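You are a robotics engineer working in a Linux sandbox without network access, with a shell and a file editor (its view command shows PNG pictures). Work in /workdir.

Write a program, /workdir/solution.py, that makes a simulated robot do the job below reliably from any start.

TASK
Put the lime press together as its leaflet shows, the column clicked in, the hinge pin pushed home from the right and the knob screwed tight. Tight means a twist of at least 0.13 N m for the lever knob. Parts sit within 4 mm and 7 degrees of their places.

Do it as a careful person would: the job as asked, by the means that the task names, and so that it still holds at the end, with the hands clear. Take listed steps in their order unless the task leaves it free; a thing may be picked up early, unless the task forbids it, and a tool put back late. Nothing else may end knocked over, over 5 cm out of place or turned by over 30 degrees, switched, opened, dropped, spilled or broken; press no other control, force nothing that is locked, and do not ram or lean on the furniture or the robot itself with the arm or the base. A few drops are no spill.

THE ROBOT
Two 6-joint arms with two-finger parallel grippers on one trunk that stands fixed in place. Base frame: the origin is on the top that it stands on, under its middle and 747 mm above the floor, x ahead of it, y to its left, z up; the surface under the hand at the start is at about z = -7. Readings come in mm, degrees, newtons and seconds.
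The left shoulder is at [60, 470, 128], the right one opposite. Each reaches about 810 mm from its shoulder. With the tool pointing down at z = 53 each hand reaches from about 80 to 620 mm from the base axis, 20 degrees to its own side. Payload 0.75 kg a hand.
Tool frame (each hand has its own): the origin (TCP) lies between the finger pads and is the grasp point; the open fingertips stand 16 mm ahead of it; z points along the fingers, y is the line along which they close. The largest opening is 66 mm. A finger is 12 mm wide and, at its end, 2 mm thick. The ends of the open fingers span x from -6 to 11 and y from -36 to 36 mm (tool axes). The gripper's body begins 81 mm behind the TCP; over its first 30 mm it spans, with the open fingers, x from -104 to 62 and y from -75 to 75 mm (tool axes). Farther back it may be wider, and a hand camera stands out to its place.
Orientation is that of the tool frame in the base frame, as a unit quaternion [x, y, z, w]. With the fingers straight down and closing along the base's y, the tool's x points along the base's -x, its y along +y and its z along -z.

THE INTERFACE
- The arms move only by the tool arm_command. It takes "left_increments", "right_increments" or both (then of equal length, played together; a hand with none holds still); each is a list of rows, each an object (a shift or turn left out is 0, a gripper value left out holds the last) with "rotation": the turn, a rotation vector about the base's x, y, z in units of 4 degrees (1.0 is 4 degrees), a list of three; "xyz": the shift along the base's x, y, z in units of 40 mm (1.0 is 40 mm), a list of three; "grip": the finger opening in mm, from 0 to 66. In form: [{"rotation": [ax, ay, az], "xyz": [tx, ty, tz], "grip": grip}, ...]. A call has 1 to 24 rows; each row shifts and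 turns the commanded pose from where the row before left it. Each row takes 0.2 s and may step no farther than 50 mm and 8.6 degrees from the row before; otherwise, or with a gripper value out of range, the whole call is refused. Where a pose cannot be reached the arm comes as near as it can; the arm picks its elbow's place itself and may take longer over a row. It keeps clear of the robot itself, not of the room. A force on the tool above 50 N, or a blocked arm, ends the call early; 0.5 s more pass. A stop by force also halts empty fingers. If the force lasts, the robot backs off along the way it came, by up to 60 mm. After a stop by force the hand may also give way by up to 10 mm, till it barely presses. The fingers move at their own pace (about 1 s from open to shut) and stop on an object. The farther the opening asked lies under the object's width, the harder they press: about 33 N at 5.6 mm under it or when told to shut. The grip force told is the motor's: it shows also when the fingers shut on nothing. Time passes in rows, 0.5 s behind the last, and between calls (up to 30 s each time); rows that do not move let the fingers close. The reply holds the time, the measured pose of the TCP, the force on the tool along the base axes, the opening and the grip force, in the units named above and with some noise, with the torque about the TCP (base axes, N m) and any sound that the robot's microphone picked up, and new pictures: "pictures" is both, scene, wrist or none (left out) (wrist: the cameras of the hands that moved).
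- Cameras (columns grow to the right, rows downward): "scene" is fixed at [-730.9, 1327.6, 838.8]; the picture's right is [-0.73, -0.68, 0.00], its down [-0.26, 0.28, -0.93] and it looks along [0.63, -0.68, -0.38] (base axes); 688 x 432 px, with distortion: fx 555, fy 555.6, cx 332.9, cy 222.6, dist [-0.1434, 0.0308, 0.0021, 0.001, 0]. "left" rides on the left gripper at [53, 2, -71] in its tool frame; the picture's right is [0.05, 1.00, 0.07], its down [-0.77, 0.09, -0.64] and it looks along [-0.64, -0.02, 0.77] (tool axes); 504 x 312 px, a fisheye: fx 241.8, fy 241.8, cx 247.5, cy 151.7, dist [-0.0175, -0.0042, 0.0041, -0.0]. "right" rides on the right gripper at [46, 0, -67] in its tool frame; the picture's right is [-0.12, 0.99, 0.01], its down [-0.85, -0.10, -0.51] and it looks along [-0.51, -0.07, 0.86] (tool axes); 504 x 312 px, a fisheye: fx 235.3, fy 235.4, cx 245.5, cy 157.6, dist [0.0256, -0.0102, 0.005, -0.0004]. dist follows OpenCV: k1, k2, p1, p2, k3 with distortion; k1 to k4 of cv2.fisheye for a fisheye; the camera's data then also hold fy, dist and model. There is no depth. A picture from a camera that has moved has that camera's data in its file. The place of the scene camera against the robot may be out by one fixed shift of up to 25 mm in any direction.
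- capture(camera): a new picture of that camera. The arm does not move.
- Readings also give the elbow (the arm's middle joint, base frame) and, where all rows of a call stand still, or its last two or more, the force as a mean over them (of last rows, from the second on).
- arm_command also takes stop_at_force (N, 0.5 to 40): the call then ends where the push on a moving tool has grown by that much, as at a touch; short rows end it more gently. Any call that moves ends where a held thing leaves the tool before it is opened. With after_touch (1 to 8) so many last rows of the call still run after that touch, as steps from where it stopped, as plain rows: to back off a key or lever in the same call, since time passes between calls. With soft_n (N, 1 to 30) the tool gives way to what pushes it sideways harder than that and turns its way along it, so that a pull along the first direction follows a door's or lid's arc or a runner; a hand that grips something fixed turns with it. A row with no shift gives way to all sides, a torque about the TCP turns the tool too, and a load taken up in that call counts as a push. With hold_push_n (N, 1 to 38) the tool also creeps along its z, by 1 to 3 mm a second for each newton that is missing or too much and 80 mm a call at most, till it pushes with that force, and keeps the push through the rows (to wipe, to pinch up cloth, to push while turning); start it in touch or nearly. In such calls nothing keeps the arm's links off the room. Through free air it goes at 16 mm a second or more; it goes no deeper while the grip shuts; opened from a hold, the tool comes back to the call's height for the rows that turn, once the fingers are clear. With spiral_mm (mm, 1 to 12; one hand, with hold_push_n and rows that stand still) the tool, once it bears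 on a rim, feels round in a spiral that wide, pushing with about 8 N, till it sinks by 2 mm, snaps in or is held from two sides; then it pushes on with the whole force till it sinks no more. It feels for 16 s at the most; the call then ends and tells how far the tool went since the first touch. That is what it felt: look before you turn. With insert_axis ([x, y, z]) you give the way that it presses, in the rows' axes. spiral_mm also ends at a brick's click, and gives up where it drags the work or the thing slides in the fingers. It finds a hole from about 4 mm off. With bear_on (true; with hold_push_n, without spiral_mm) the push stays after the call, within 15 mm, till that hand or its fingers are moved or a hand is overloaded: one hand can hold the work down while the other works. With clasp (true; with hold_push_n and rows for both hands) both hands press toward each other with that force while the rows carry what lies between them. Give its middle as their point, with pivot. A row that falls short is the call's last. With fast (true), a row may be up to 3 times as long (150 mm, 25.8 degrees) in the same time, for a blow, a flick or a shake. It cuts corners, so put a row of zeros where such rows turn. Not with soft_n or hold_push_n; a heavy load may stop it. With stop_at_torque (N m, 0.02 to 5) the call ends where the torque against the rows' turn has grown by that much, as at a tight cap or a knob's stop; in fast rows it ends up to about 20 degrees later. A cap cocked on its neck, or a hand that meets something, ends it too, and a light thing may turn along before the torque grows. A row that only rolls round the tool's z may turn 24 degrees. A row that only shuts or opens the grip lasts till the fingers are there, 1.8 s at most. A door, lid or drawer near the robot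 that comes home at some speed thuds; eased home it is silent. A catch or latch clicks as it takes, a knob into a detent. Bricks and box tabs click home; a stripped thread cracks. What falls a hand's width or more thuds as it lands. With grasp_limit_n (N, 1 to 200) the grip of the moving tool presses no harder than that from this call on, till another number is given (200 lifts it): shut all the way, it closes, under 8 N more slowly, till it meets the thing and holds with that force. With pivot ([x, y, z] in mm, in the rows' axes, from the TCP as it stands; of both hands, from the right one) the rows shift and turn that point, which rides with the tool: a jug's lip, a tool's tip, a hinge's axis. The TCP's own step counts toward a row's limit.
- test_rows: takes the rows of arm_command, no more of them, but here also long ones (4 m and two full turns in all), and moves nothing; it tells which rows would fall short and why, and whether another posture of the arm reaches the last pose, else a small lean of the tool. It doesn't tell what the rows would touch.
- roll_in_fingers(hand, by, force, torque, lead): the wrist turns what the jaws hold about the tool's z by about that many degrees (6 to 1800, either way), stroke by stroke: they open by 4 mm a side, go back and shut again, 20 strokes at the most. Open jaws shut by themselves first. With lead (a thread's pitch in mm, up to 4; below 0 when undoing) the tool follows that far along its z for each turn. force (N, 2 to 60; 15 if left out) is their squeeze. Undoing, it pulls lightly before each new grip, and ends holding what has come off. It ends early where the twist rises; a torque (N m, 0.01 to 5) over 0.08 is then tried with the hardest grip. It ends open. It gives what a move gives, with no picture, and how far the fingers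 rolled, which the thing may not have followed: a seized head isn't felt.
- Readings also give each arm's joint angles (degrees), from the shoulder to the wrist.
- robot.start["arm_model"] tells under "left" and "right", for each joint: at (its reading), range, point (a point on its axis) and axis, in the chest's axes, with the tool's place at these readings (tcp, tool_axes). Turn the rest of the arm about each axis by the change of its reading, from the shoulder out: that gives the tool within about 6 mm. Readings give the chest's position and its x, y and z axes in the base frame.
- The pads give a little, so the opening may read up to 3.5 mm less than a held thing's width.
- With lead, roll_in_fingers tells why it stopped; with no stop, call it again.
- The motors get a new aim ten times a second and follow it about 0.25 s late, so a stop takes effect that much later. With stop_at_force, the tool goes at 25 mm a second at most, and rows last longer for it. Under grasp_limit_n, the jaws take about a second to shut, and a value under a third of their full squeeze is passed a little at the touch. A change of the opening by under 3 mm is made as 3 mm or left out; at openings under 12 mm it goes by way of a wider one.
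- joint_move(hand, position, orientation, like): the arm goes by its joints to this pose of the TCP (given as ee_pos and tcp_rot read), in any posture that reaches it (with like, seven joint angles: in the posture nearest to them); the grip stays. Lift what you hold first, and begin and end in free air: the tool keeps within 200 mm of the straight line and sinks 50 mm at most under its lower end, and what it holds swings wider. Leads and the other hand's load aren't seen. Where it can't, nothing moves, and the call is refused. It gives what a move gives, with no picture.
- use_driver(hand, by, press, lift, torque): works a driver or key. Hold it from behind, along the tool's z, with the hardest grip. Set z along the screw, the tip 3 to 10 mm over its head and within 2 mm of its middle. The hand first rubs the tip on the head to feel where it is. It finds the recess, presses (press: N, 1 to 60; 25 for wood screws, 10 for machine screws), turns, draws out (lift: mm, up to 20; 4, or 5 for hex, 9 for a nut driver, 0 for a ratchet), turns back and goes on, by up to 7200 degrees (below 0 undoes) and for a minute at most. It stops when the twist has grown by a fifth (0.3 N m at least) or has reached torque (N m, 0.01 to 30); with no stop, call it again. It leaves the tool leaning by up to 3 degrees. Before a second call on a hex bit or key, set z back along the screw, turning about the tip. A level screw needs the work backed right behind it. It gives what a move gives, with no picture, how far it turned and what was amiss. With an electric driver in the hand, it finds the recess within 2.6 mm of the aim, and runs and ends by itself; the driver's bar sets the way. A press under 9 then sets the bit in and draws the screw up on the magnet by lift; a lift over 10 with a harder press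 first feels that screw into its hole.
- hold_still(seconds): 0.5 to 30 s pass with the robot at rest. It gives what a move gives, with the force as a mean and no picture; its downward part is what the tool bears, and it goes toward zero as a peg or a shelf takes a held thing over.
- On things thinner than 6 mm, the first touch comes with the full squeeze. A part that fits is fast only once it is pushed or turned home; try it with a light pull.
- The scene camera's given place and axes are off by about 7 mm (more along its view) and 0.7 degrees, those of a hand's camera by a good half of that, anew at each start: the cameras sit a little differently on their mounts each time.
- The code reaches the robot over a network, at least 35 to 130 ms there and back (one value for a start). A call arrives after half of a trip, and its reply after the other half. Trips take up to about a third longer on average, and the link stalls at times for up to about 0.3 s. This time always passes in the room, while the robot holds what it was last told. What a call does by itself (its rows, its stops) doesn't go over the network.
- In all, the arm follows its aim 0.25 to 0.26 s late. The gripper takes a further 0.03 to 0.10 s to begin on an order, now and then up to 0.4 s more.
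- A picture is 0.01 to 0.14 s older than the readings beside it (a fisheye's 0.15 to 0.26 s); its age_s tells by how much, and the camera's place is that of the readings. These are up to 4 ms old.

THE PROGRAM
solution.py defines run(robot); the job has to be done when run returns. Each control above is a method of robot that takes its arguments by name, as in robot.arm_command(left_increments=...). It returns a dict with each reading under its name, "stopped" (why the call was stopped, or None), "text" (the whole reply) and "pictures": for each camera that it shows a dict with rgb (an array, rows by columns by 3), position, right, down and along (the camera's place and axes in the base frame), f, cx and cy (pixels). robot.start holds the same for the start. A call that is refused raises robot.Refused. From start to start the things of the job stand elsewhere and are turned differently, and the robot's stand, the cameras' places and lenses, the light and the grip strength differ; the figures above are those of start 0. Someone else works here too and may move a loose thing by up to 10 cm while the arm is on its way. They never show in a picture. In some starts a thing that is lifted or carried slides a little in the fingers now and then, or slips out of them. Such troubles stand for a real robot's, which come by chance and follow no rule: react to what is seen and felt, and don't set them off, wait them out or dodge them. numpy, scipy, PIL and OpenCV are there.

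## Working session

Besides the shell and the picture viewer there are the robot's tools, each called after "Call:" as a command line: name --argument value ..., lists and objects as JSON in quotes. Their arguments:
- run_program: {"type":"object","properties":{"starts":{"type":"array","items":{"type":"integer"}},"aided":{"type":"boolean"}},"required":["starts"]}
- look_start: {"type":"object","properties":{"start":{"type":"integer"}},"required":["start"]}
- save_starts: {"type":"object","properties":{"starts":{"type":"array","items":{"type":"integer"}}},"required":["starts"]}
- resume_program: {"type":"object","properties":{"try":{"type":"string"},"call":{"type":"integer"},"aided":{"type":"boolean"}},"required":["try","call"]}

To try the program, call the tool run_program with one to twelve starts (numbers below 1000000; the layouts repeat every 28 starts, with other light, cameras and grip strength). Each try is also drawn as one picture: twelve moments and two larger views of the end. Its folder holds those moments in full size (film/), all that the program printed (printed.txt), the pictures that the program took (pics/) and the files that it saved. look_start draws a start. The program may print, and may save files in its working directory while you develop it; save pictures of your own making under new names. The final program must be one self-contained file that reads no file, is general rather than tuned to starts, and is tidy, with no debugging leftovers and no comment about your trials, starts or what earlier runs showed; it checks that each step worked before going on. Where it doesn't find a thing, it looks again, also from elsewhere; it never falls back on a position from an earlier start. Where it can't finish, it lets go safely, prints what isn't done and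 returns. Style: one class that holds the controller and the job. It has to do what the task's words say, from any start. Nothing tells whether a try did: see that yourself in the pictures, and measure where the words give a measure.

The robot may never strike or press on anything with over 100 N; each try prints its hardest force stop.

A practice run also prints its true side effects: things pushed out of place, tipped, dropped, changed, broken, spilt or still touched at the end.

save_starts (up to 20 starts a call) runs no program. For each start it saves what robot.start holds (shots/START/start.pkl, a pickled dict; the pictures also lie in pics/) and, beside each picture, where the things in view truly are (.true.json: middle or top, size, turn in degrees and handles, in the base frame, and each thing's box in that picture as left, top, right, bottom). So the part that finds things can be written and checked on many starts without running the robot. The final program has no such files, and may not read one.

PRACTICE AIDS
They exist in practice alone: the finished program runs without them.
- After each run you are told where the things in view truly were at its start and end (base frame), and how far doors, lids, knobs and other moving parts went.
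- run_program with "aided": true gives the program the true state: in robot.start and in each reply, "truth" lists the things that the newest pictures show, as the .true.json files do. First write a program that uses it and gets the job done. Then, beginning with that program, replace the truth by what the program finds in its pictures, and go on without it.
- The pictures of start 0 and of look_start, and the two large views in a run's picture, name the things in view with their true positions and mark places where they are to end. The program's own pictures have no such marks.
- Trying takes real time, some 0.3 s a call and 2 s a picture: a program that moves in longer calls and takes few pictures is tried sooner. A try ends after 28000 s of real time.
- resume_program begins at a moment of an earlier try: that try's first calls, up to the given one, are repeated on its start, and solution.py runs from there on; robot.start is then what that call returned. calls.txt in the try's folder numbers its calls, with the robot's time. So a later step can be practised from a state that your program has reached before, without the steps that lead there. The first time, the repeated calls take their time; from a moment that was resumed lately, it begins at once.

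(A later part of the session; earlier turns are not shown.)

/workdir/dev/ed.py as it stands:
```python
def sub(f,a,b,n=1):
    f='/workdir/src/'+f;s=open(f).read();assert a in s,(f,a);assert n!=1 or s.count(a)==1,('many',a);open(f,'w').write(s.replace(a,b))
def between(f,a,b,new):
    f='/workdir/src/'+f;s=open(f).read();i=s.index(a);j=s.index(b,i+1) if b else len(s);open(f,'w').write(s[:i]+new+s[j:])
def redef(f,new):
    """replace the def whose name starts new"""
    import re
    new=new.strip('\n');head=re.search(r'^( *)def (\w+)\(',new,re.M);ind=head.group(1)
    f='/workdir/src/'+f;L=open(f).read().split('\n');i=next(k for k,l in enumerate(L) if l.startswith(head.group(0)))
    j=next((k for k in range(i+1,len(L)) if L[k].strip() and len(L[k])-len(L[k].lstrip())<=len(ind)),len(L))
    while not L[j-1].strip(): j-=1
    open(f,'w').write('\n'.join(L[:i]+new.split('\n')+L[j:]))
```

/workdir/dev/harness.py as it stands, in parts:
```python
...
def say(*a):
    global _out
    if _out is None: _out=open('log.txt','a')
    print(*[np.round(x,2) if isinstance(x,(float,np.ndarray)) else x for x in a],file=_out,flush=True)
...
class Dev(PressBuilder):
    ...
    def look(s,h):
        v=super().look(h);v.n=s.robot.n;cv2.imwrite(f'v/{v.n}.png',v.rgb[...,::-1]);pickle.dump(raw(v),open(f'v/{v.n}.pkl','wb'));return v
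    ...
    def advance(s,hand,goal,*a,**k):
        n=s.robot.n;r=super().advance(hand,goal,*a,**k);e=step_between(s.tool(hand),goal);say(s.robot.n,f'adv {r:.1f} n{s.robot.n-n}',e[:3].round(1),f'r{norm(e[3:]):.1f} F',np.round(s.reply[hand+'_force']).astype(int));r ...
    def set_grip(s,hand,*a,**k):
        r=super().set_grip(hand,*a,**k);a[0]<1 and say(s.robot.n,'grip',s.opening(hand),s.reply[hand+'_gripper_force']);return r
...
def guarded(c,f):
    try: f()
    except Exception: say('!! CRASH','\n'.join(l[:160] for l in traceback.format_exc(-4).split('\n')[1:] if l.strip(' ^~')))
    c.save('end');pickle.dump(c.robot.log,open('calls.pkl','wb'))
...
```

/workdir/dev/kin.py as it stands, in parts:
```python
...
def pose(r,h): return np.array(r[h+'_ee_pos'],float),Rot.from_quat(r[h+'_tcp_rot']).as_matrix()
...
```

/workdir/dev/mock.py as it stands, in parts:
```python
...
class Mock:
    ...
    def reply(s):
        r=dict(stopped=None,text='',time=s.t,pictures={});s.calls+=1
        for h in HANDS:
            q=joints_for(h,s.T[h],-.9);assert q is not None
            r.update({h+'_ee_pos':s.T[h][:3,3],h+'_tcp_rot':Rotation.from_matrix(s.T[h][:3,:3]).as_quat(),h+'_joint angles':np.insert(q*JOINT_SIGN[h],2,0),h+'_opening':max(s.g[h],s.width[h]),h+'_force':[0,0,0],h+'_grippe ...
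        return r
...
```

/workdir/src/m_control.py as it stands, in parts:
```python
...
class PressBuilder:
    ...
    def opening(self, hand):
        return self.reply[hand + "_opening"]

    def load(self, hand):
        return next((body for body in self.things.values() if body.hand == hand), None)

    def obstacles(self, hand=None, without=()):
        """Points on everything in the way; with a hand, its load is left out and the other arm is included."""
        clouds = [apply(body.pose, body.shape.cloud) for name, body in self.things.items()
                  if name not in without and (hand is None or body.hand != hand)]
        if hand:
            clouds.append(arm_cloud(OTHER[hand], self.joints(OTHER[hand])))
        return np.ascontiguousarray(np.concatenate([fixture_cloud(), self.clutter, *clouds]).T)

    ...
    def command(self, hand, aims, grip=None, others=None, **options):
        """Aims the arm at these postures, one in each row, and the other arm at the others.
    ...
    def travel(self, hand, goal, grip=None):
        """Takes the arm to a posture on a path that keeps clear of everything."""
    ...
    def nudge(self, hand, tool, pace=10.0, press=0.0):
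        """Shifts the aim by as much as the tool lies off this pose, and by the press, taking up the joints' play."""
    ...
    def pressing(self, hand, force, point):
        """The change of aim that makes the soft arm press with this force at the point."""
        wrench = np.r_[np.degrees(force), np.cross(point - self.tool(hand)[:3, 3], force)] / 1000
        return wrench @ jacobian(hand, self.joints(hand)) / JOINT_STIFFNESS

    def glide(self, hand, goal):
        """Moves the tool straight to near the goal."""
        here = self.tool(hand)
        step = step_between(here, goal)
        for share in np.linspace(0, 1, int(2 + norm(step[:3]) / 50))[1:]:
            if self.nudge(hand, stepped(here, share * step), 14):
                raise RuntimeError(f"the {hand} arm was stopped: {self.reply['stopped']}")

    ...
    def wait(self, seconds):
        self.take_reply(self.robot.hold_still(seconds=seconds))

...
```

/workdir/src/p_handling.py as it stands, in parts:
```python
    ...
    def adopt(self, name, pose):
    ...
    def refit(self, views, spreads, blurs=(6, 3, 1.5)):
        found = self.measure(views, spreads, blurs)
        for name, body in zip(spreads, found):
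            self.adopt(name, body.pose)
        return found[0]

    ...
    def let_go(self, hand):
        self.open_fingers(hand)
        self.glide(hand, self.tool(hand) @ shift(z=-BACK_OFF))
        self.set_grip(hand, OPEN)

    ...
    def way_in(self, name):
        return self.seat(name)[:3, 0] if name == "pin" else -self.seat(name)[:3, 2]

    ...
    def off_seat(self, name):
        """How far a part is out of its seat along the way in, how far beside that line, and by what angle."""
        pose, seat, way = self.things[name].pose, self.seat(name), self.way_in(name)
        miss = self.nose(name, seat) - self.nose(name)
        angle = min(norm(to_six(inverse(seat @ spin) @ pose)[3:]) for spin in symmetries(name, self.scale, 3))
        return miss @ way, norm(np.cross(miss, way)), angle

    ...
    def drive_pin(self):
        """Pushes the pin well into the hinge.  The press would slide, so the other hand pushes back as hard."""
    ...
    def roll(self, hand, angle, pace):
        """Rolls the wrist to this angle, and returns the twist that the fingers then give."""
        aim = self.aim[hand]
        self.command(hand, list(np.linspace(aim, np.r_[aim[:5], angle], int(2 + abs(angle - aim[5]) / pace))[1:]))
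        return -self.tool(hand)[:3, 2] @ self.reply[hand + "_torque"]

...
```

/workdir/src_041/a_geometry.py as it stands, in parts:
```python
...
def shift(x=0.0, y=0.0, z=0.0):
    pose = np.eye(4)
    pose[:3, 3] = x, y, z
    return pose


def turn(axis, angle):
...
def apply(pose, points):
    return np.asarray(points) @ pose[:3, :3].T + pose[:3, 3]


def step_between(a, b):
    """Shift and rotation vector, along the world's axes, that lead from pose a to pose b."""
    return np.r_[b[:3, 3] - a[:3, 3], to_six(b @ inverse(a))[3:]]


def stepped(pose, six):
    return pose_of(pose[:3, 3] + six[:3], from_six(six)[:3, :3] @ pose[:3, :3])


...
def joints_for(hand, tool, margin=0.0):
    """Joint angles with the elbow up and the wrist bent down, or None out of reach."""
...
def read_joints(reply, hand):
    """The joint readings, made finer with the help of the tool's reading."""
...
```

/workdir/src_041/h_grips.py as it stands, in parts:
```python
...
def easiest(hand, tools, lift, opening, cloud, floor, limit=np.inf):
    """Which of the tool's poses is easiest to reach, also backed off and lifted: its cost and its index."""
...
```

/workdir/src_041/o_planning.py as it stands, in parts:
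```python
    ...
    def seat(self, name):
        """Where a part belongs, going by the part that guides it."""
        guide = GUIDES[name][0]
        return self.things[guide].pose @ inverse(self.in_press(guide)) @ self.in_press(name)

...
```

```bash
cd /workdir/dev && python3 - <<'E'
from ed import *
between('p_handling.py','    def drive_pin(self):','    def roll(self','''    def drive_pin(self):
        """Pushes the pin well into the hinge, while the other hand pushes back as hard so that the press stays.

        Force would only wedge the pin where it catches, so it is wiggled instead.
        """
        hand, way, along = self.things["pin"].hand, self.way_in("pin"), self.things["base"].pose[:3, 0]
        other, leans = OTHER[hand], iter(WIGGLE)
        starts, depth = {arm: self.tool(arm) for arm in HANDS}, 0.0

        def went(arm):
            return step_between(starts[arm], self.tool(arm))[:3] @ way

        def harder(arm, force):
            return [self.aim[arm] + self.pressing(arm, (force - 0.1 * went(other)) * way, apply(self.tool(arm), PAD))]

        for count in range(len(WIGGLE)):
            force = 1.3 if count < 3 else 0.12
            stopped = self.command(hand, harder(hand, force), others=harder(other, -force))
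            gain, depth = went(hand) - went(other) - depth, went(hand) - went(other)
            if stopped or depth > 15:
                break
            if count > 1:
                here = self.tool(hand)
                miss = step_between(here, shift(*next(leans) @ np.array([along, UP])) @ starts[hand]) * (gain < 1.5)
                miss[:3] += (gain - miss[:3] @ way) * way
                self.nudge(hand, stepped(here, 0.8 * miss))
        ease = {arm: [*np.linspace(self.aim[arm], read_joints(self.reply, arm) + self.lead[arm], 9)] for arm in HANDS}
        self.command(hand, ease[hand], others=ease[other])
        self.glide(other, shift(*25 * way) @ self.tool(other))

    def pinch_pin(self):
        """Squeezes the pin home between two fingertips, which stay above the hole that it comes out of."""
        lever, head, rise = self.things["lever"], self.scale * PIN_HEAD, self.scale * 5.8
        home = head + 2 * self.scale * CHEEK_Y
        for _ in range(5):
            grips = [shift(z=self.scale * HINGE_Z) @ turn("y", tilt) @ turn("z", side) @ DOWN @ shift(*-TIP - rise * UP)
                     for tilt in range(-45, 46, 15) for side in (0, 180)]
            tools = [lever.pose @ shift(y=(head + self.off_seat("pin")[0]) / 2) @ grip for grip in grips]
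            cloud = self.obstacles(without=["pin"])
            (_, index), hand = min(((easiest(hand, tools, UP, OPEN, cloud, self.table), hand) for hand in HANDS),
                                   key=lambda option: option[0][0])
            if index is None:
                break
            self.travel(OTHER[hand], PARKED[OTHER[hand]])
            self.travel(hand, joints_for(hand, tools[index] @ shift(z=-25)), OPEN)
            views = [self.look(hand)]
            self.refit(views, {"lever": ON_TABLE})
            if not self.sits_on_guide("pin", views) or home + self.off_seat("pin")[0] > OPEN - 6:
                raise RuntimeError("the pin hasn't gone in")
            tool = lever.pose @ shift(y=(head + self.off_seat("pin")[0]) / 2 - 1) @ grips[index]
            self.advance(hand, tool, tool[:3, 2], step=5)
            self.set_grip(hand, 0, grasp_limit_n=200)
            self.wait(3)
            excess = self.opening(hand) - home
            self.let_go(hand)
            if excess > -1.5:
                self.adopt("pin", self.seat("pin") @ shift(-excess))
            if abs(excess) < 1.5:
                return
            rise += 1.5 * np.sign(excess)
        raise RuntimeError("the pin isn't home")

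''')
E
cat > ../solution.py <<'E'
import sys; sys.path.insert(0,'/workdir/dev')
from harness import *
def run(robot):
    f,n=open('/workdir/dev/arg').read().split()
    st,V,sp,a,poses=pickle.load(open('/workdir/runs/'+f,'rb'));st['n']=int(n);c=Dev(robot,st);c.adopt('lever',poses[1])
    for h in HANDS: c.lead[h]=-JOINT_SAG;c.aim[h]=read_joints(c.reply,h)+c.lead[h]+c.slack[h]
    h=c.things['pin'].hand;o=OTHER[h];way=c.way_in('pin');X=c.things['base'].pose[:3,0];T0={a:c.tool(a) for a in HANDS};old=c.command
    def cmd(*a,**k):
        r=old(*a,**k);d,e=(c.tool(a)[:3,3]-T0[a][:3,3] for a in(h,o));say(f"{(d-e)@way:.1f}(x{d@X:.1f} z{d[2]:.1f} b{e@way:.0f} F{-way@c.reply[h+'_force']:.0f},{way@c.reply[o+'_force']:.0f})");return r
    c.command=cmd
    def f(): c.drive_pin();c.look(h)
    guarded(c,f)
E
echo 045_start34/v/m0771.pkl 783 > arg; for d in ../runs/04[15]*; do echo -n "$(basename $d): "; awk '/fitted lever/{p=1} /fitted pin/{p=0} p&&$2=="adv"{a=$3} p&&$2=="grip"&&$3>20{printf "%s(adv %s) ",$3,a}' $d/log.txt; echo; done; ./lg 045_start35 765 800 | cut -c1-100 | tail -6;
```

```text
041_start29: 35.1(adv -1.0) 
041_start34: 
041_start37: 38.1(adv -1.1) 
041_start39: 36.3(adv -3.1) 
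041_start40: 34.3(adv 1.0) 
041_start42: 
045_start28: 
045_start30: 37.2(adv -0.5) 
045_start31: 45.2(adv -2.0) 36.5(adv -1.0) 
045_start32: 37.7(adv -1.0) 
045_start33: 40.5(adv -1.0) 40.9(adv -2.0) 37.2(adv 0.7) 40.7(adv 0.5) 
045_start34: 22.8(adv 0.3) 22.8(adv 0.2) 22.8(adv 0.9) 23.0(adv -0.0) 
045_start35: 50.2(adv 0.1) 27.7(adv -1.2) 28.8(adv 1.4) 28.4(adv -1.6) 29.4(adv 1.0) 28.3(adv -1.0) 45.5(adv 0.3) 46.0(adv 0.2) 46.0(adv 0.1) 
045_start42: 38.1(adv 0.2) 
765 m pin s0.69/63 [-.1 -.1 0 0 -1.7 .1] lever s0.61/355 [.8 0 -.4 .5 -.7 .2]
770 adv .7 n5 [-.7 -.5 .5] r0.2 F [7 -8 2]
774 m pin s0.74/57 [.2 -.1 -.3 0 -.3 .1] lever s0.62/332 [.1 .4 .1 -.1 .5 0]
775 grip .0 26.2
786 adv .8 n9 [.8 -.6 .5] r0.3 F [-1 7 0]
795 STOPPED stopped in row 1 (right hand): the arm was blocked (hand on something outside); the comm
```

Call:
resume_program --try "045_start34" --call 783

```text
start 34: the program crashed; ended at 981 s after 0 calls; force stops 0; side effects: press lever is still touched; press pin is still touched; picture: runs/049_start34/film.png
truly, at the start (base frame, mm): lime press base middle [344.0, -84.0, 35.0], turned -85.0 degrees; steel juice cup middle [193.0, -68.0, 17.0], turned 150.0 degrees; funnel holder middle [272.0, -248.0, 5.0], turned -93.0 degrees; press funnel middle [549.0, 165.0, 11.0], turned 99.0 degrees; strainer cone middle [10.0, -181.0, 10.0], turned -119.0 degrees; return spring middle [195.0, -443.0, 14.0], turned 80.0 degrees; press head middle [335.0, -363.0, 8.0], turned -87.0 degrees; press lever middle [393.0, 144.0, 26.0], turned 68.0 degrees; hinge pin middle [459.0, 215.0, 4.0], turned 87.0 degrees; press column middle [489.0, 165.0, 85.0], turned 70.0 degrees; lever knob middle [239.0, 48.0, 7.0], turned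 -89.0 degrees; press parts rack middle [409.0, 151.0, 12.0], turned -110.0 degrees; lime press leaflet middle [561.0, -326.0, 125.0], turned -91.0 degrees; green clay cup middle [341.0, 409.0, 19.0], turned -128.0 degrees
truly, at the end (base frame, mm): lime press base middle [301.0, -16.0, 35.0], turned 14.0 degrees; steel juice cup middle [307.0, -39.0, 28.0], turned 119.0 degrees; funnel holder middle [300.0, -11.0, 90.0], turned 14.0 degrees; press funnel middle [306.0, -38.0, 80.0], turned 75.0 degrees; strainer cone middle [306.0, -39.0, 106.0], turned -133.0 degrees; return spring middle [289.0, 32.0, 126.0], turned 11.0 degrees; press head middle [299.0, -8.0, 163.0], turned 14.0 degrees; press lever middle [306.0, -37.0, 203.0], turned 14.0 degrees; hinge pin middle [318.0, 41.0, 203.0], turned 14.0 degrees; press column middle [289.0, 33.0, 131.0], turned 14.0 degrees; press parts rack middle [409.0, 152.0, 12.0], turned -110.0 degrees; green clay cup middle [341.0, 409.0, 19.0], turned -128.0 degrees
Traceback (most recent call last):
  File "solution.py", line 12, in run
    guarded(c,f)
    ~~~~~~~^^^^^
  File "/workdir/dev/harness.py", line 73, in guarded
    c.save('end');pickle.dump(c.robot.log,open('calls.pkl','wb'))
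    ~~~~~~^^^^^^^
  File "/workdir/dev/harness.py", line 31, in save
    def save(s,tag): pickle.dump(s.state(),open(f'state_{tag}.pkl','wb'));say('==',tag,'call',s.robot.n,'t',s.reply['time'],'cpu',round(time.process_time()))
                                 ~~~~~~~^^
  File "/workdir/dev/harness.py", line 27, in state
    d['things']={n:Record(**{**vars(b),'shape':None}) for n,b in s.things.items()};d['n']=s.robot.n;d['truth']=s.robot.truth;d['last']={a:b for a,b in s.reply.items() if a not in('pictures','truth')};return pickle.loads(pickle.dumps(d))
                                                                                                                                                                                                                            ~~~~~~~~~~~~^^^
AttributeError: Can't get local object 'run.<locals>.cmd'
```

```bash
cd /workdir && cat runs/049*/log.txt | tr '\n' ' '
```

```text
!! CRASH   File "/workdir/dev/harness.py", line 71, in guarded     try: f()   File "solution.py", line 11, in f     def f(): c.drive_pin();c.look(h)   File "SRC", line 2012, in drive_pin     other, leans = OTHER[hand], iter(WIGGLE) NameError: name 'WIGGLE' is not defined 
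```

```bash
cd /workdir && wc -l src/*.py && cat src/m_control.py
```

```text
   206 src/a_geometry.py
   139 src/b_solids.py
   192 src/c_parts.py
   133 src/d_fit.py
   138 src/e_calibrate.py
   127 src/f_search.py
   156 src/g_paths.py
    75 src/h_grips.py
   195 src/m_control.py
   130 src/n_seeing.py
   137 src/o_planning.py
   481 src/p_handling.py
   155 src/q_job.py
  2264 total


# ---------------------------------------------------------------- the controller and the job

OPEN = 66.0
# The share of a shape's edges that has to be borne out from afar, from close by, after a mishap, and to end a search.
SURE, CLEAR, BEYOND_DOUBT, PLAINLY = 0.35, 0.4, 0.5, 0.6
LIFT = 40.0
TIGHT = 0.13
ATTEMPTS = 6
# The cost of putting a part down once more; it is high for those that tip easily.
DETOUR = {**dict.fromkeys(SEATS, 4.0), "column": 30.0, "funnel": 12.0, "lever": 10.0, "pin": 6.0}
# By how much a fit may shift and turn a thing.
IN_HAND, AT_REST, IN_SEAT = (1.5, 0.25, 1.5, 0.2, 3, 0.2), (3, 3, 1, 1, 1, 3), (1, 1, 1.5, 1, 1, 1)
ON_TABLE, IN_PLAY, LOOSE = (3, 3, 1, 0.1, 0.1, 1.5), (1.5, 1.5, 1, 0.4, 0.4, 0.5), (3, 3, 3, 3, 3, 3)
PECKS = ((0, 0), (0, 0), (0.8, 0), (-0.8, 0), (0, 0), (0, 1), (0, -1), (1.4, 0), (-1.4, 0))
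JOINT_PLAY = np.array([0.12, 0.75, 0.3, 0.15, 0.25, 0.15])
# In N m for a degree.
JOINT_STIFFNESS = np.array([0.8, 5, 4.2, 0.9, 0.75, 0.18])
JOINT_SAG = np.array([0, 0.5, 0, 0, 0.4, 0])
PARKED = {"left": np.array([-15.0, -35, 100, 0, 90, 0]), "right": np.array([10.0, -35, 100, 0, 90, 0])}
SURVEY = {
    "left": [(-10, 15, 55, 0, 115, 65), (-70, 15, 75, 45, 75, 105), (-70, -5, 95, 40, 65, 110),
             (-80, -15, 95, 25, 110, 25), (-70, 0, 85, -15, 90, -95), (-25, 5, 75, -30, 100, -75),
             (-15, -25, 110, -50, 85, -115)],
    "right": [(60, 5, 70, 5, 115, 25), (35, 15, 75, 50, 55, 100), (5, -25, 110, 35, 105, 75),
              (70, -45, 115, 15, 100, 90), (45, -35, 115, -10, 115, 20), (0, -20, 95, -10, 110, -105),
              (40, -15, 105, -20, 60, -120), (70, 5, 70, -25, 85, -120)]}


class PressBuilder:
    """Drives the robot through the job.  A step that can't go on raises RuntimeError."""

    def __init__(self, robot):
        self.robot, self.reply, self.clicked = robot, robot.start, False
        self.aim = {hand: read_joints(self.reply, hand) for hand in HANDS}
        self.slack = {hand: np.zeros(6) for hand in HANDS}
        self.lead = {hand: np.zeros(6) for hand in HANDS}
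        self.mount = {hand: inverse(read_tool(self.reply, hand)) @ camera_pose(self.reply["pictures"][hand])
                      for hand in HANDS}
        self.errors = np.zeros(24)
        self.table, self.scale = 190.0, 1.0
        self.things, self.clutter, self.done = {}, np.zeros((0, 3)), ["base"]
        self.failed_grips = []

    # ------------------------------------------------------------ readings

    def joints(self, hand):
        return read_joints(self.reply, hand) + self.errors[ERROR_SLOT[hand]][:6]

    def tool(self, hand):
        return forward(hand, self.joints(hand))

    def opening(self, hand):
        return self.reply[hand + "_opening"]

    def load(self, hand):
        return next((body for body in self.things.values() if body.hand == hand), None)

    def obstacles(self, hand=None, without=()):
        """Points on everything in the way; with a hand, its load is left out and the other arm is included."""
        clouds = [apply(body.pose, body.shape.cloud) for name, body in self.things.items()
                  if name not in without and (hand is None or body.hand != hand)]
        if hand:
            clouds.append(arm_cloud(OTHER[hand], self.joints(OTHER[hand])))
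        return np.ascontiguousarray(np.concatenate([fixture_cloud(), self.clutter, *clouds]).T)

    # ------------------------------------------------------------ moving

    def take_reply(self, reply):
        self.reply, sound = reply, str(reply.get("heard"))
        self.clicked = "snap" in sound or "click" in sound or (self.clicked and "pop" not in sound)
        for name, body in self.things.items():
            if body.hand:
                body.pose = self.tool(body.hand) @ body.grip
                if self.opening(body.hand) < 0.85 * body.pinch.width - 4:
                    self.aim[body.hand], body.hand = read_joints(reply, body.hand), None
                    raise RuntimeError(f"the {name} has slipped out of the fingers")

    def command(self, hand, aims, grip=None, others=None, **options):
        """Aims the arm at these postures, one in each row, and the other arm at the others.

        Returns why it stopped early, or None.
        """
        paths = {hand: aims, OTHER[hand]: others} if others else {hand: aims}
        for first in range(0, len(aims), 24):
            rows = {arm + "_increments": self.rows(arm, path[first:first + 24]) for arm, path in paths.items()}
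            if grip is not None and not first:
                rows[hand + "_increments"][0]["grip"] = float(np.clip(grip, 0, OPEN))
            self.take_reply(self.robot.arm_command(**rows, **options))
            if self.reply["stopped"]:
                for arm in paths:
                    self.aim[arm], self.lead[arm] = read_joints(self.reply, arm), -JOINT_SAG
                return self.reply["stopped"]
        return None

    def rows(self, hand, aims):
        """Takes the aim through these postures, and returns the rows that do so."""
        rows = []
        for aim in aims:
            step = step_between(forward(hand, self.aim[hand]), forward(hand, aim))
            rows.append({"xyz": (step[:3] / 40).tolist(), "rotation": (step[3:] / 4).tolist()})
            self.slack[hand] = np.clip(self.slack[hand] + aim - self.aim[hand], -JOINT_PLAY, JOINT_PLAY)
            self.aim[hand] = aim
        return rows

    def travel(self, hand, goal, grip=None):
        """Takes the arm to a posture on a path that keeps clear of everything."""
        if goal is None:
            raise RuntimeError(f"the {hand} arm can't reach its place")
        if joint_distance(self.joints(hand), goal) < 15 and grip is None:
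            return
        cloud, load = self.obstacles(hand), self.load(hand)
        opening = max(self.opening(hand), grip or 0)

        def room(q):
            own = arm_room(hand, q, opening, cloud, self.table)
            return min(own, part_room(load.shape, forward(hand, q) @ load.grip, cloud, self.table)) if load else own

        start = self.joints(hand)
        route = find_route(hand, start, goal, room, 26) or find_route(hand, start, goal, room, 14)
        if not route:
            raise RuntimeError(f"the {hand} arm has no free path")
        aims = [q - self.errors[ERROR_SLOT[hand]][:6] - JOINT_SAG for q in route]
        aims[0] = self.aim[hand] = np.clip(self.aim[hand], aims[0] - JOINT_PLAY - 0.6, aims[0] + JOINT_PLAY + 0.6)
        stopped = self.command(hand, paced(hand, aims, 36 if load else 47) + aims[-1:], grip)
        if stopped:
            raise RuntimeError(f"the {hand} arm was stopped: {stopped}")
        self.note_lead(hand)

    def nudge(self, hand, tool, pace=10.0, press=0.0):
        """Shifts the aim by as much as the tool lies off this pose, and by the press, taking up the joints' play."""
        posture = joints_for(hand, tool)
        if posture is None:
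            raise RuntimeError(f"the {hand} arm can't reach its place")
        change = posture - self.joints(hand) + press
        take_up = (np.sign(change) * JOINT_PLAY - self.slack[hand]) * np.minimum(np.abs(change) / 0.15, 0.8)
        start = self.aim[hand] + take_up
        return self.command(hand, paced(hand, [start, start + change], pace))

    def pressing(self, hand, force, point):
        """The change of aim that makes the soft arm press with this force at the point."""
        wrench = np.r_[np.degrees(force), np.cross(point - self.tool(hand)[:3, 3], force)] / 1000
        return wrench @ jacobian(hand, self.joints(hand)) / JOINT_STIFFNESS

    def glide(self, hand, goal):
        """Moves the tool straight to near the goal."""
        here = self.tool(hand)
        step = step_between(here, goal)
        for share in np.linspace(0, 1, int(2 + norm(step[:3]) / 50))[1:]:
            if self.nudge(hand, stepped(here, share * step), 14):
                raise RuntimeError(f"the {hand} arm was stopped: {self.reply['stopped']}")

    def advance(self, hand, goal, way, point=None, step=3.0, patience=6.0, steer=1.0):
        """Feeds the tool along the way to the goal, and steers the point that it carries onto its line.

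        Gives up when the aim has run ahead by the patience, in mm.  Returns how far short of the goal it ended.
        """
        offset = np.eye(4) if point is None else shift(*apply(inverse(self.tool(hand)), point))
        lag = 0.0
        while True:
            here = self.tool(hand) @ offset
            miss = step_between(here, goal @ offset)
            left = miss[:3] @ way
            if left < 1 or lag > patience or (lag and -way @ self.reply[hand + "_force"] > 15):
                return left
            ahead, aside = min(step, 0.7 * left + 0.4), miss[:3] - left * way
            wish = np.r_[ahead * way + steer * aside * np.clip(norm(aside), 0.5, 0.9),
                         miss[3:] * np.clip(norm(miss[3:]), 0.6, 0.9)]
            if self.nudge(hand, stepped(here, wish) @ inverse(offset)):
                return left
            went = ((self.tool(hand) @ offset)[:3, 3] - here[:3, 3]) @ way
            lag = max(lag + ahead - 1.6 * max(went, 0), 0.0)

    def feel_round(self, hand, way):
        """Lets the tool seek a hole in a spiral."""
        if not self.command(hand, [self.aim[hand]] * 2, hold_push_n=3, spiral_mm=3, insert_axis=way.tolist()):
            self.aim[hand] = read_joints(self.reply, hand) + self.lead[hand]
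        self.relax(hand)

    def relax(self, hand):
        """Takes the aim back to where the arm is, so that it no longer presses on anything."""
        self.command(hand, paced(hand, [self.aim[hand], read_joints(self.reply, hand) + self.lead[hand]], 12))
        self.slack[hand] = np.zeros(6)

    def note_lead(self, hand):
        """Notes how far the aim leads the arm while that touches nothing."""
        self.lead[hand] = self.aim[hand] - self.slack[hand] - read_joints(self.reply, hand)

    def wait(self, seconds):
        self.take_reply(self.robot.hold_still(seconds=seconds))

    def set_grip(self, hand, opening, **options):
        self.command(hand, [self.aim[hand]] * 3, opening, **options)
```

```bash
cd /workdir && cat src/p_handling.py | head -420
```

```text
    # ------------------------------------------------------------ measuring from close by

    def hands(self):
        return [body_of(hand_shape(round(self.opening(hand))), self.tool(hand)) for hand in HANDS]

    def measure(self, views, spreads, blurs):
        """Fits the named things to the views, as the first view's hand sees them, and returns the fitted copies.

        The name "press" stands for all that has been put together so far.
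        """
        bodies, named = [], list(spreads)
        for name, spread in spreads.items():
            known = self.things["base" if name == "press" else name]
            shape, pose, about = known.shape, known.pose, None
            if name == "press":
                shape, named = press_shape(tuple(self.done), self.scale), named + self.done
            elif known.hand:
                about, pinch = self.tool(known.hand) @ shift(*PAD), known.pinch.tool @ shift(*PAD)
                pose = about @ from_six(to_six(inverse(about) @ pose @ pinch) * (1, 0, 1, 0, 1, 0)) @ inverse(pinch)
            bodies.append(body_of(shape, pose, np.array(spread), about, known.hand))
        others = [body for name, body in self.things.items() if name not in named]
        self.fitted = fit(views, bodies, others + self.hands(), blurs, views[0].hand)
        return bodies

    def adopt(self, name, pose):
        if name == "press":
            for part in self.done:
                self.things[part].pose = pose @ self.in_press(part)
        else:
            body = self.things[name]
            body.pose = pose
            if body.hand:
                body.grip = inverse(self.tool(body.hand)) @ pose

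    def refit(self, views, spreads, blurs=(6, 3, 1.5)):
        found = self.measure(views, spreads, blurs)
        for name, body in zip(spreads, found):
            self.adopt(name, body.pose)
        return found[0]

    def watch_post(self, hand, point, sight, reserved=(), distances=(40, 70, 110, 160)):
        """A posture in which the hand sees the point along about this heading, clear of the reserved clouds."""
        other, options = OTHER[hand], []
        cloud = np.concatenate([self.obstacles(hand), *(points.T for points in reserved)], axis=1)
        screens = [body for body in (self.hands()[HANDS.index(other)], self.load(other)) if body]
        screens = np.concatenate([apply(body.pose, body.shape.faces) for body in screens])
        for way, tilt, distance in itertools.product(range(0, 360, 15), (0, 15, 30, 45), distances):
            focus = TIP + distance * turn("y", -20)[:3, 2]
            q = joints_for(hand, shift(*point) @ turn("z", way) @ turn("y", -tilt) @ DOWN @ shift(*-focus), 8)
            cost = strain(q) + 8 * np.sin(np.radians(way - sight)) ** 2 + distance / 40 + abs(tilt - 35) / 15
            options.append((cost, way, q))
        for cost, way, q in sorted(options, key=lambda option: option[0]):
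            if cost < np.inf and arm_room(hand, q, OPEN, cloud, self.table) > 28:
                if not hidden(screens, (forward(hand, q) @ self.mount[hand])[:3, 3], point[None] - 20 * UP)[0]:
                    return Record(hand=hand, posture=q, sight=way)
        return Record(hand=hand, posture=PARKED[hand], sight=sight)

    def view_from(self, post):
        self.travel(post.hand, post.posture)
        return self.look(post.hand)

    def confirm(self, views, name, spread, guesses=(), least=CLEAR):
        """Fits a thing to the views, if need be from other guesses too.  Returns whether it is plainly there."""
        before = self.things["base" if name == "press" else name].pose
        best = self.refit(views, {name: spread})
        bar = best.support + 0.06
        for guess in (before, *guesses):
            if best.support < PLAINLY:
                self.adopt(name, guess)
                other = self.refit(views, {name: spread}, (12, 6, 3, 1.5))
                if other.support > bar:
                    best, bar = other, other.support
        self.adopt(name, best.pose if best.support > least else before)
        return best.support > least

    def find_in_hand(self, name, views=None):
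        """Measures how the held part lies in the fingers, in which it may have slid or swung."""
        body = self.things[name]
        views, pad = views or [self.look(body.hand)], self.tool(body.hand) @ shift(*PAD)
        slips = [shift(z=7), *(turn("y", angle) for angle in (12, -12, 26, -26))]
        return self.confirm(views, name, IN_HAND, [pad @ slip @ inverse(pad) @ body.pose for slip in slips])

    def find_again(self, name):
        """Looks for a part round its last place and then all over the table, and makes sure of it from close by."""
        body = self.things[name]
        last, middle = body.pose, at_height(flat(apply(body.pose, body.shape.core)), self.table)
        for swing in (None, 4, -6):
            if swing is None:
                area = flat(middle) + 250 * np.array([-1 - 1j, 1 + 1j])
                views = [self.view_from(self.watch_post(hand, middle, sight, distances=(170, 230)))
                         for hand in HANDS for sight in (30, 90, 150)]
            else:
                area, views = WORK_AREA, self.survey(swing)
            found = [*self.sightings(name, views, area), *self.sightings(name, views, area, tipped=True)]
            for other in sorted(found, key=lambda other: -other.merit - 0.1 * (other.pose[2, 2] > 0.9))[:3]:
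                if other.support > SURE and self.stands_at(name, other.pose):
                    return
            body.pose = last
        raise RuntimeError(f"the {name} is nowhere to be seen")

    def stands_at(self, name, pose):
        body = self.things[name]
        body.pose, middle = pose, apply(pose, body.shape.middle)
        hand = min(HANDS, key=lambda arm: norm(middle - SHOULDER[arm]))
        self.travel(OTHER[hand], PARKED[OTHER[hand]])
        post = self.watch_post(hand, middle, heading(middle - SHOULDER[hand]), distances=(70, 110, 160))
        views = [self.view_from(post), self.view_from(self.watch_post(hand, middle, post.sight + 90))]
        return self.confirm(views, name, AT_REST, least=BEYOND_DOUBT)

    # ------------------------------------------------------------ taking and leaving

    def grasp(self, name, way):
        """Looks at a part from just above it, goes down and shuts the fingers on it."""
        hand, body = way.hand, self.things[name]
        body.pose = way.start
        self.failed_grips.append(body.pose @ way.grip.tool)
        self.travel(OTHER[hand], PARKED[OTHER[hand]])
        self.travel(hand, joints_for(hand, body.pose @ way.grip.tool @ shift(z=-BACK_OFF)), OPEN)
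        if not self.confirm([self.look(hand)], name, AT_REST):
            raise RuntimeError(f"the {name} isn't where it was")
        tool = body.pose @ way.grip.tool
        self.set_grip(hand, way.grip.opening)
        if self.advance(hand, tool, tool[:3, 2], step=16, patience=10) < 4:
            self.note_lead(hand)
            self.set_grip(hand, 0, grasp_limit_n=200)
        if not -4 < self.opening(hand) - way.grip.width < 2.5:
            self.let_go(hand)
            raise RuntimeError(f"the fingers have missed the {name}")
        body.hand, body.pinch, self.failed_grips = hand, way.grip, []
        self.adopt(name, body.pose)

    def take(self, name, way):
        self.grasp(name, way)
        start = self.tool(way.hand)
        if not self.threaded(name):
            self.glide(way.hand, shift(z=LIFT + 15 * (name == "column")) @ start)
        if not self.find_in_hand(name):
            self.advance(way.hand, start, -UP, step=10)
            self.let_go(way.hand)
            raise RuntimeError(f"the {name} hasn't come along")

    def open_fingers(self, hand):
        self.relax(hand)
        if self.load(hand):
            self.load(hand).hand = None
        self.set_grip(hand, self.opening(hand) + 8)

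    def let_go(self, hand):
        self.open_fingers(hand)
        self.glide(hand, self.tool(hand) @ shift(z=-BACK_OFF))
        self.set_grip(hand, OPEN)

    def put_down(self, name, goal):
        """Stands the held part on the table."""
        body = self.things[name]
        hand, tool = body.hand, goal @ inverse(body.grip)
        self.travel(hand, joints_for(hand, shift(z=LIFT) @ tool))
        self.find_in_hand(name)
        tool = goal @ inverse(body.grip)
        self.advance(hand, shift(z=4) @ tool, -UP, body.pose[:3, 3], 18)
        self.advance(hand, shift(z=-7) @ tool, -UP, body.pose[:3, 3], 2, 4)
        self.let_go(hand)
        if not self.confirm([self.look(hand)], name, AT_REST, [goal]):
            raise RuntimeError(f"the {name} hasn't stayed where it was put")

    def slide_base(self, path):
        """Slides the base, which is too heavy to lift, along the path, with a new grip wherever that is needed."""
        cloud, body = self.obstacles(without=["base"]), self.things["base"]

        def stretch(way):
            postures = (joints_for(way.hand, pose @ way.grip.tool @ shift(z=back), 5)
                        for pose in path for back in (0, -BACK_OFF))
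            return len(list(itertools.takewhile(
                lambda q: strain(q) < 4 and arm_room(way.hand, q, OPEN, cloud, self.table) > 16, postures))) // 2

        for _ in range(6):
            options = [(stretch(way), way) for way in self.ways("base", body.pose, cloud)[:24]]
            count, way = max(options, key=lambda option: option[0], default=(0, None))
            if count < 2 or norm(step_between(body.pose, path[-1]) * (1, 1, 0, 0, 0, 2)) < 11:
                return
            self.grasp("base", way)
            stations = np.array([step_between(body.pose, pose) for pose in path[:count]]) * (1, 1, 0, 0, 0, 1)
            stations[:, 5], start = np.unwrap(stations[:, 5], period=360), body.pose
            stations = np.repeat(stations, [2] * (count - 1) + [4], axis=0)
            for station in ndimage.uniform_filter1d(stations, 4, axis=0, mode="nearest"):
                self.drag(way.hand, stepped(start, station) @ inverse(body.grip))
            self.let_go(way.hand)
            body.pose = self.on_table(body.pose)
            self.confirm([self.look(way.hand)], "press", ON_TABLE)
            path = [body.pose, *path[min(count, len(path) - 1):]]

    def drag(self, hand, goal):
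        """Pulls up to the goal in short steps, so that what sticks doesn't jump far when it comes loose."""
        way = step_between(self.tool(hand), goal) * (1, 1, 0, 0, 0, 1.7)
        for _ in range(14):
            here = self.tool(hand)
            miss = step_between(here, goal) * (1, 1, 0.5, 0.3, 0.3, 1)
            size = max(norm(miss[:3]), 1.3 * norm(miss[3:]))
            if size < 5 or miss @ unit(way) < 2:
                return
            if self.nudge(hand, stepped(here, miss * min(0.9, 6 / size))):
                break
        raise RuntimeError("the base doesn't slide")

    # ------------------------------------------------------------ fitting parts together

    def way_in(self, name):
        return self.seat(name)[:3, 0] if name == "pin" else -self.seat(name)[:3, 2]

    def depth(self, name):
        return self.scale * GUIDES[name][1]

    def nose(self, name, pose=None):
        return apply(self.things[name].pose if pose is None else pose, self.scale * np.array(NOSES.get(name, (0, 0, 0))))

    def tool_for(self, name, out):
        """The tool's pose that holds a part this far out of its seat."""
        body = self.things[name]
        return shift(*-out * self.way_in(name)) @ self.seat(name) @ body.spin @ inverse(body.grip)

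    def feed(self, name, out, step, patience, aside=(0, 0, 0), **options):
        """Feeds the held part toward its seat till it is that far out of it.  Returns how far short it ended."""
        return self.advance(self.things[name].hand, shift(*aside) @ self.tool_for(name, out), self.way_in(name),
                            self.nose(name), step, patience, **options)

    def off_seat(self, name):
        """How far a part is out of its seat along the way in, how far beside that line, and by what angle."""
        pose, seat, way = self.things[name].pose, self.seat(name), self.way_in(name)
        miss = self.nose(name, seat) - self.nose(name)
        angle = min(norm(to_six(inverse(seat @ spin) @ pose)[3:]) for spin in symmetries(name, self.scale, 3))
        return miss @ way, norm(np.cross(miss, way)), angle

    def threaded(self, name):
        """Whether a part is so far in or on its guide that it stays there."""
        if name not in GUIDES:
            return False
        out, aside, angle = self.off_seat(name)
        return -6 < out < 0.7 * self.depth(name) and aside < 5 and angle < 12

    def sweep(self, name):
        """Points on the arm and its load on their way to the seat."""
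        body = self.things[name]
        tools = [self.tool_for(name, out) for out in (self.depth(name), SHORT.get(name, 0))]
        postures = [joints_for(body.hand, tool) for tool in (*tools, tools[1] @ shift(z=-BACK_OFF))]
        return ([arm_cloud(body.hand, q) for q in postures if q is not None]
                + [apply(tool @ body.grip, body.shape.cloud) for tool in tools])

    def side_post(self, name, earlier=None):
        """A post for the other hand to watch a held part meet its guide, or a second one out of the part's way."""
        mouth = self.nose(name, self.seat(name)) - min(self.depth(name), self.off_seat(name)[0]) * self.way_in(name)
        sight = earlier.sight + 90 if earlier else heading(self.things["base"].pose[:2, 0])
        return self.watch_post(OTHER[self.things[name].hand], mouth, sight, self.sweep(name)[:None if earlier else 1])

    def line_up(self, name):
        """Holds a part just before its guide."""
        hand, depth = self.things[name].hand, self.depth(name)
        self.travel(hand, joints_for(hand, self.tool_for(name, depth + 22)))
        self.find_in_hand(name)
        if not self.confirm([self.look(hand), self.view_from(self.side_post(name))], "press", ON_TABLE):
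            raise RuntimeError("the press isn't where it was")
        self.glide(hand, self.tool_for(name, depth + 16))
        self.feed(name, depth + 10, 4, 10)
        self.compare(name)
        self.note_lead(hand)

    def compare(self, name):
        """Measures a held part against its guide from three sides."""
        post = self.side_post(name)
        views = [self.look(self.things[name].hand), self.view_from(post), self.view_from(self.side_post(name, post))]
        if not self.find_in_hand(name, views):
            raise RuntimeError(f"the {name} doesn't show in the fingers")
        self.refit(views, {name: IN_HAND, "press": ON_TABLE}, (6, 3, 2))
        self.refit(views, {name: IN_HAND, GUIDES[name][0]: IN_PLAY}, (2, 1, 0.7))

    def enter(self, name):
        """Feeds the held part past the ledges of its guide.  Where it catches, it feels round or tries anew."""
        hand, way, along = self.things[name].hand, self.way_in(name), self.things["base"].pose[:3, 0]
        guide, axes = self.things[GUIDES[name][0]], np.array([along, np.cross(way, along)])
        ledge, *close = LEDGES[name]
        past = self.depth(name) - self.scale * ledge - 2
        for attempt, peck in enumerate(PECKS):
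            self.feed(name, past - 2.5, 1.5, 3.5, peck @ axes)
            if self.off_seat(name)[0] > past and attempt % 2 and name != "knob":
                self.feel_round(hand, way)
                self.compare(name)
                self.feed(name, past - 2.5, 1.5, 3.5, steer=0.2)
            if self.off_seat(name)[0] <= past:
                felt = axes @ step_between(self.tool_for(name, 0), self.tool(hand))[:3] * close
                guide.pose = shift(*felt @ axes) @ guide.pose
                return
            self.withdraw(name, self.off_seat(name)[0] + 4, 2.5)
            self.compare(name)
        raise RuntimeError(f"the {name} catches on the {GUIDES[name][0]}")

    def withdraw(self, name, out, step):
        hand = self.things[name].hand
        self.relax(hand)
        self.advance(hand, self.tool_for(name, out), -self.way_in(name), step=step, patience=14, steer=0.2)

    def lower(self, name):
        """Takes the held part down its guide till it bears on its seat.  Where it jams, it is eased back first."""
        steer = 0.2 if self.depth(name) > 27 else 1.0
        for step in (6, 3, 3, 2):
            self.feed(name, 14, step, 9, steer=steer)
            self.feed(name, -4, 2, 4, steer=steer)
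            out = self.off_seat(name)[0]
            if out < 2.5 + SHORT.get(name, 0):
                return
            self.withdraw(name, out + 3, 2)
            self.compare(name)
        if not self.threaded(name):
            raise RuntimeError(f"the {name} jams on the {GUIDES[name][0]}")

    def inspect(self, name, hand):
        """Makes sure that a part that the hand has left sits in its seat."""
        views, left = [self.look(hand), self.look(OTHER[hand])], self.things[name].pose
        self.confirm(views, "press", ON_TABLE)
        self.adopt(name, self.seat(name))
        if not self.confirm(views, name, IN_SEAT, [left, shift(z=7) @ self.seat(name)]):
            raise RuntimeError(f"the {name} doesn't show in its place")
        if not self.seated(name):
            raise RuntimeError(f"the {name} is off its seat")

    def seated(self, name):
        out, aside, angle = self.off_seat(name)
        return np.hypot(out, aside) < 3.5 and angle < 5

    # ------------------------------------------------------------ the column, the pin and the knob

    def click_column(self):
        """Presses the column straight down, harder and harder, till it snaps in."""
        hand = self.things["column"].hand
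        start = self.tool(hand)
        for _ in range(20):
            here = self.tool(hand)
            if self.clicked or self.reply[hand + "_force"][2] > 44:
                break
            upright = stepped(here, step_between(here, start) * (0.5, 0.5, 0, 0.6, 0.6, 0.6))
            if self.nudge(hand, upright, press=self.pressing(hand, -2.5 * UP, self.nose("column"))):
                break
        self.wait(1)
        if not self.clicked:
            raise RuntimeError("the column doesn't click in")

    def start_pin(self):
        """Brings the pin's tip into the lever's hole, under the eyes of both cameras."""
        hand, depth = self.things["pin"].hand, self.depth("pin")
        for _ in range(5):
            for out, step in ((depth + 3, 2), (depth - 4.5, 1.5)):
                self.feed("pin", out, step, 6)
                self.refit([self.look(hand), self.look(OTHER[hand])], {"pin": IN_HAND, "lever": AT_REST}, (4, 2, 1))
            out, aside, _ = self.off_seat("pin")
            if out < depth - 1.8 and aside < 2.5:
                return
            self.withdraw("pin", depth + 7, 2.5)
        raise RuntimeError("the pin doesn't find its hole")

    def back_lever(self, hand):
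        """Sets the shut fingers against the lever across from the pin."""
        lever, way, options = self.things["lever"].pose, self.way_in("pin"), []
        cloud = np.concatenate([self.obstacles(hand, ["lever", "column", "pin"]), self.sweep("pin")[1].T], axis=1)
        spot = lever @ shift(0, -self.scale * CHEEK_Y, self.scale * HINGE_Z)
        for side, tilt, roll in itertools.product(range(15, 166, 25), (30, 45, 60, 72), range(0, 360, 45)):
            slant = turn("z", side) @ turn("y", -tilt) @ DOWN @ turn("z", roll)
            tool = spot @ slant @ shift(*-TIP)
            q = joints_for(hand, tool, 8)
            if slant[1, 2] > 0.45 and strain(q) < 12:
                squeeze = max(22 - arm_room(hand, q, 0, cloud, self.table), 0) / 6
                options.append((strain(q) + squeeze ** 2 - 3 * slant[1, 2] - slant[2, 0], tool))
        if not options:
            raise RuntimeError("no hand can back the press")
        tool = min(options, key=lambda option: option[0])[1]
        self.set_grip(hand, 0)
        self.travel(hand, joints_for(hand, shift(*18 * way) @ tool))
        self.advance(hand, shift(*2 * way) @ tool, -way, step=4, patience=10)
        self.note_lead(hand)

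    def drive_pin(self):
        """Pushes the pin well into the hinge, while the other hand pushes back as hard so that the press stays.

        Force would only wedge the pin where it catches, so it is wiggled instead.
        """
        hand, way, along = self.things["pin"].hand, self.way_in("pin"), self.things["base"].pose[:3, 0]
        other, leans = OTHER[hand], iter(WIGGLE)
        starts, depth = {arm: self.tool(arm) for arm in HANDS}, 0.0

        def went(arm):
            return step_between(starts[arm], self.tool(arm))[:3] @ way

        def harder(arm, force):
            return [self.aim[arm] + self.pressing(arm, (force - 0.1 * went(other)) * way, apply(self.tool(arm), PAD))]

        for count in range(len(WIGGLE)):
            force = 1.3 if count < 3 else 0.12
            stopped = self.command(hand, harder(hand, force), others=harder(other, -force))
            gain, depth = went(hand) - went(other) - depth, went(hand) - went(other)
            if stopped or depth > 15:
                break
            if count > 1:
                here = self.tool(hand)
                miss = step_between(here, shift(*next(leans) @ np.array([along, UP])) @ starts[hand]) * (gain < 1.5)
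                miss[:3] += (gain - miss[:3] @ way) * way
                self.nudge(hand, stepped(here, 0.8 * miss))
        ease = {arm: [*np.linspace(self.aim[arm], read_joints(self.reply, arm) + self.lead[arm], 9)] for arm in HANDS}
        self.command(hand, ease[hand], others=ease[other])
        self.glide(other, shift(*25 * way) @ self.tool(other))

    def pinch_pin(self):
        """Squeezes the pin home between two fingertips, which stay above the hole that it comes out of."""
        lever, head, rise = self.things["lever"], self.scale * PIN_HEAD, self.scale * 5.8
        home = head + 2 * self.scale * CHEEK_Y
        for _ in range(5):
            grips = [shift(z=self.scale * HINGE_Z) @ turn("y", tilt) @ turn("z", side) @ DOWN @ shift(*-TIP - rise * UP)
                     for tilt in range(-45, 46, 15) for side in (0, 180)]
            tools = [lever.pose @ shift(y=(head + self.off_seat("pin")[0]) / 2) @ grip for grip in grips]
            cloud = self.obstacles(without=["pin"])
            (_, index), hand = min(((easiest(hand, tools, UP, OPEN, cloud, self.table), hand) for hand in HANDS),
                                   key=lambda option: option[0][0])
            if index is None:
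                break
```

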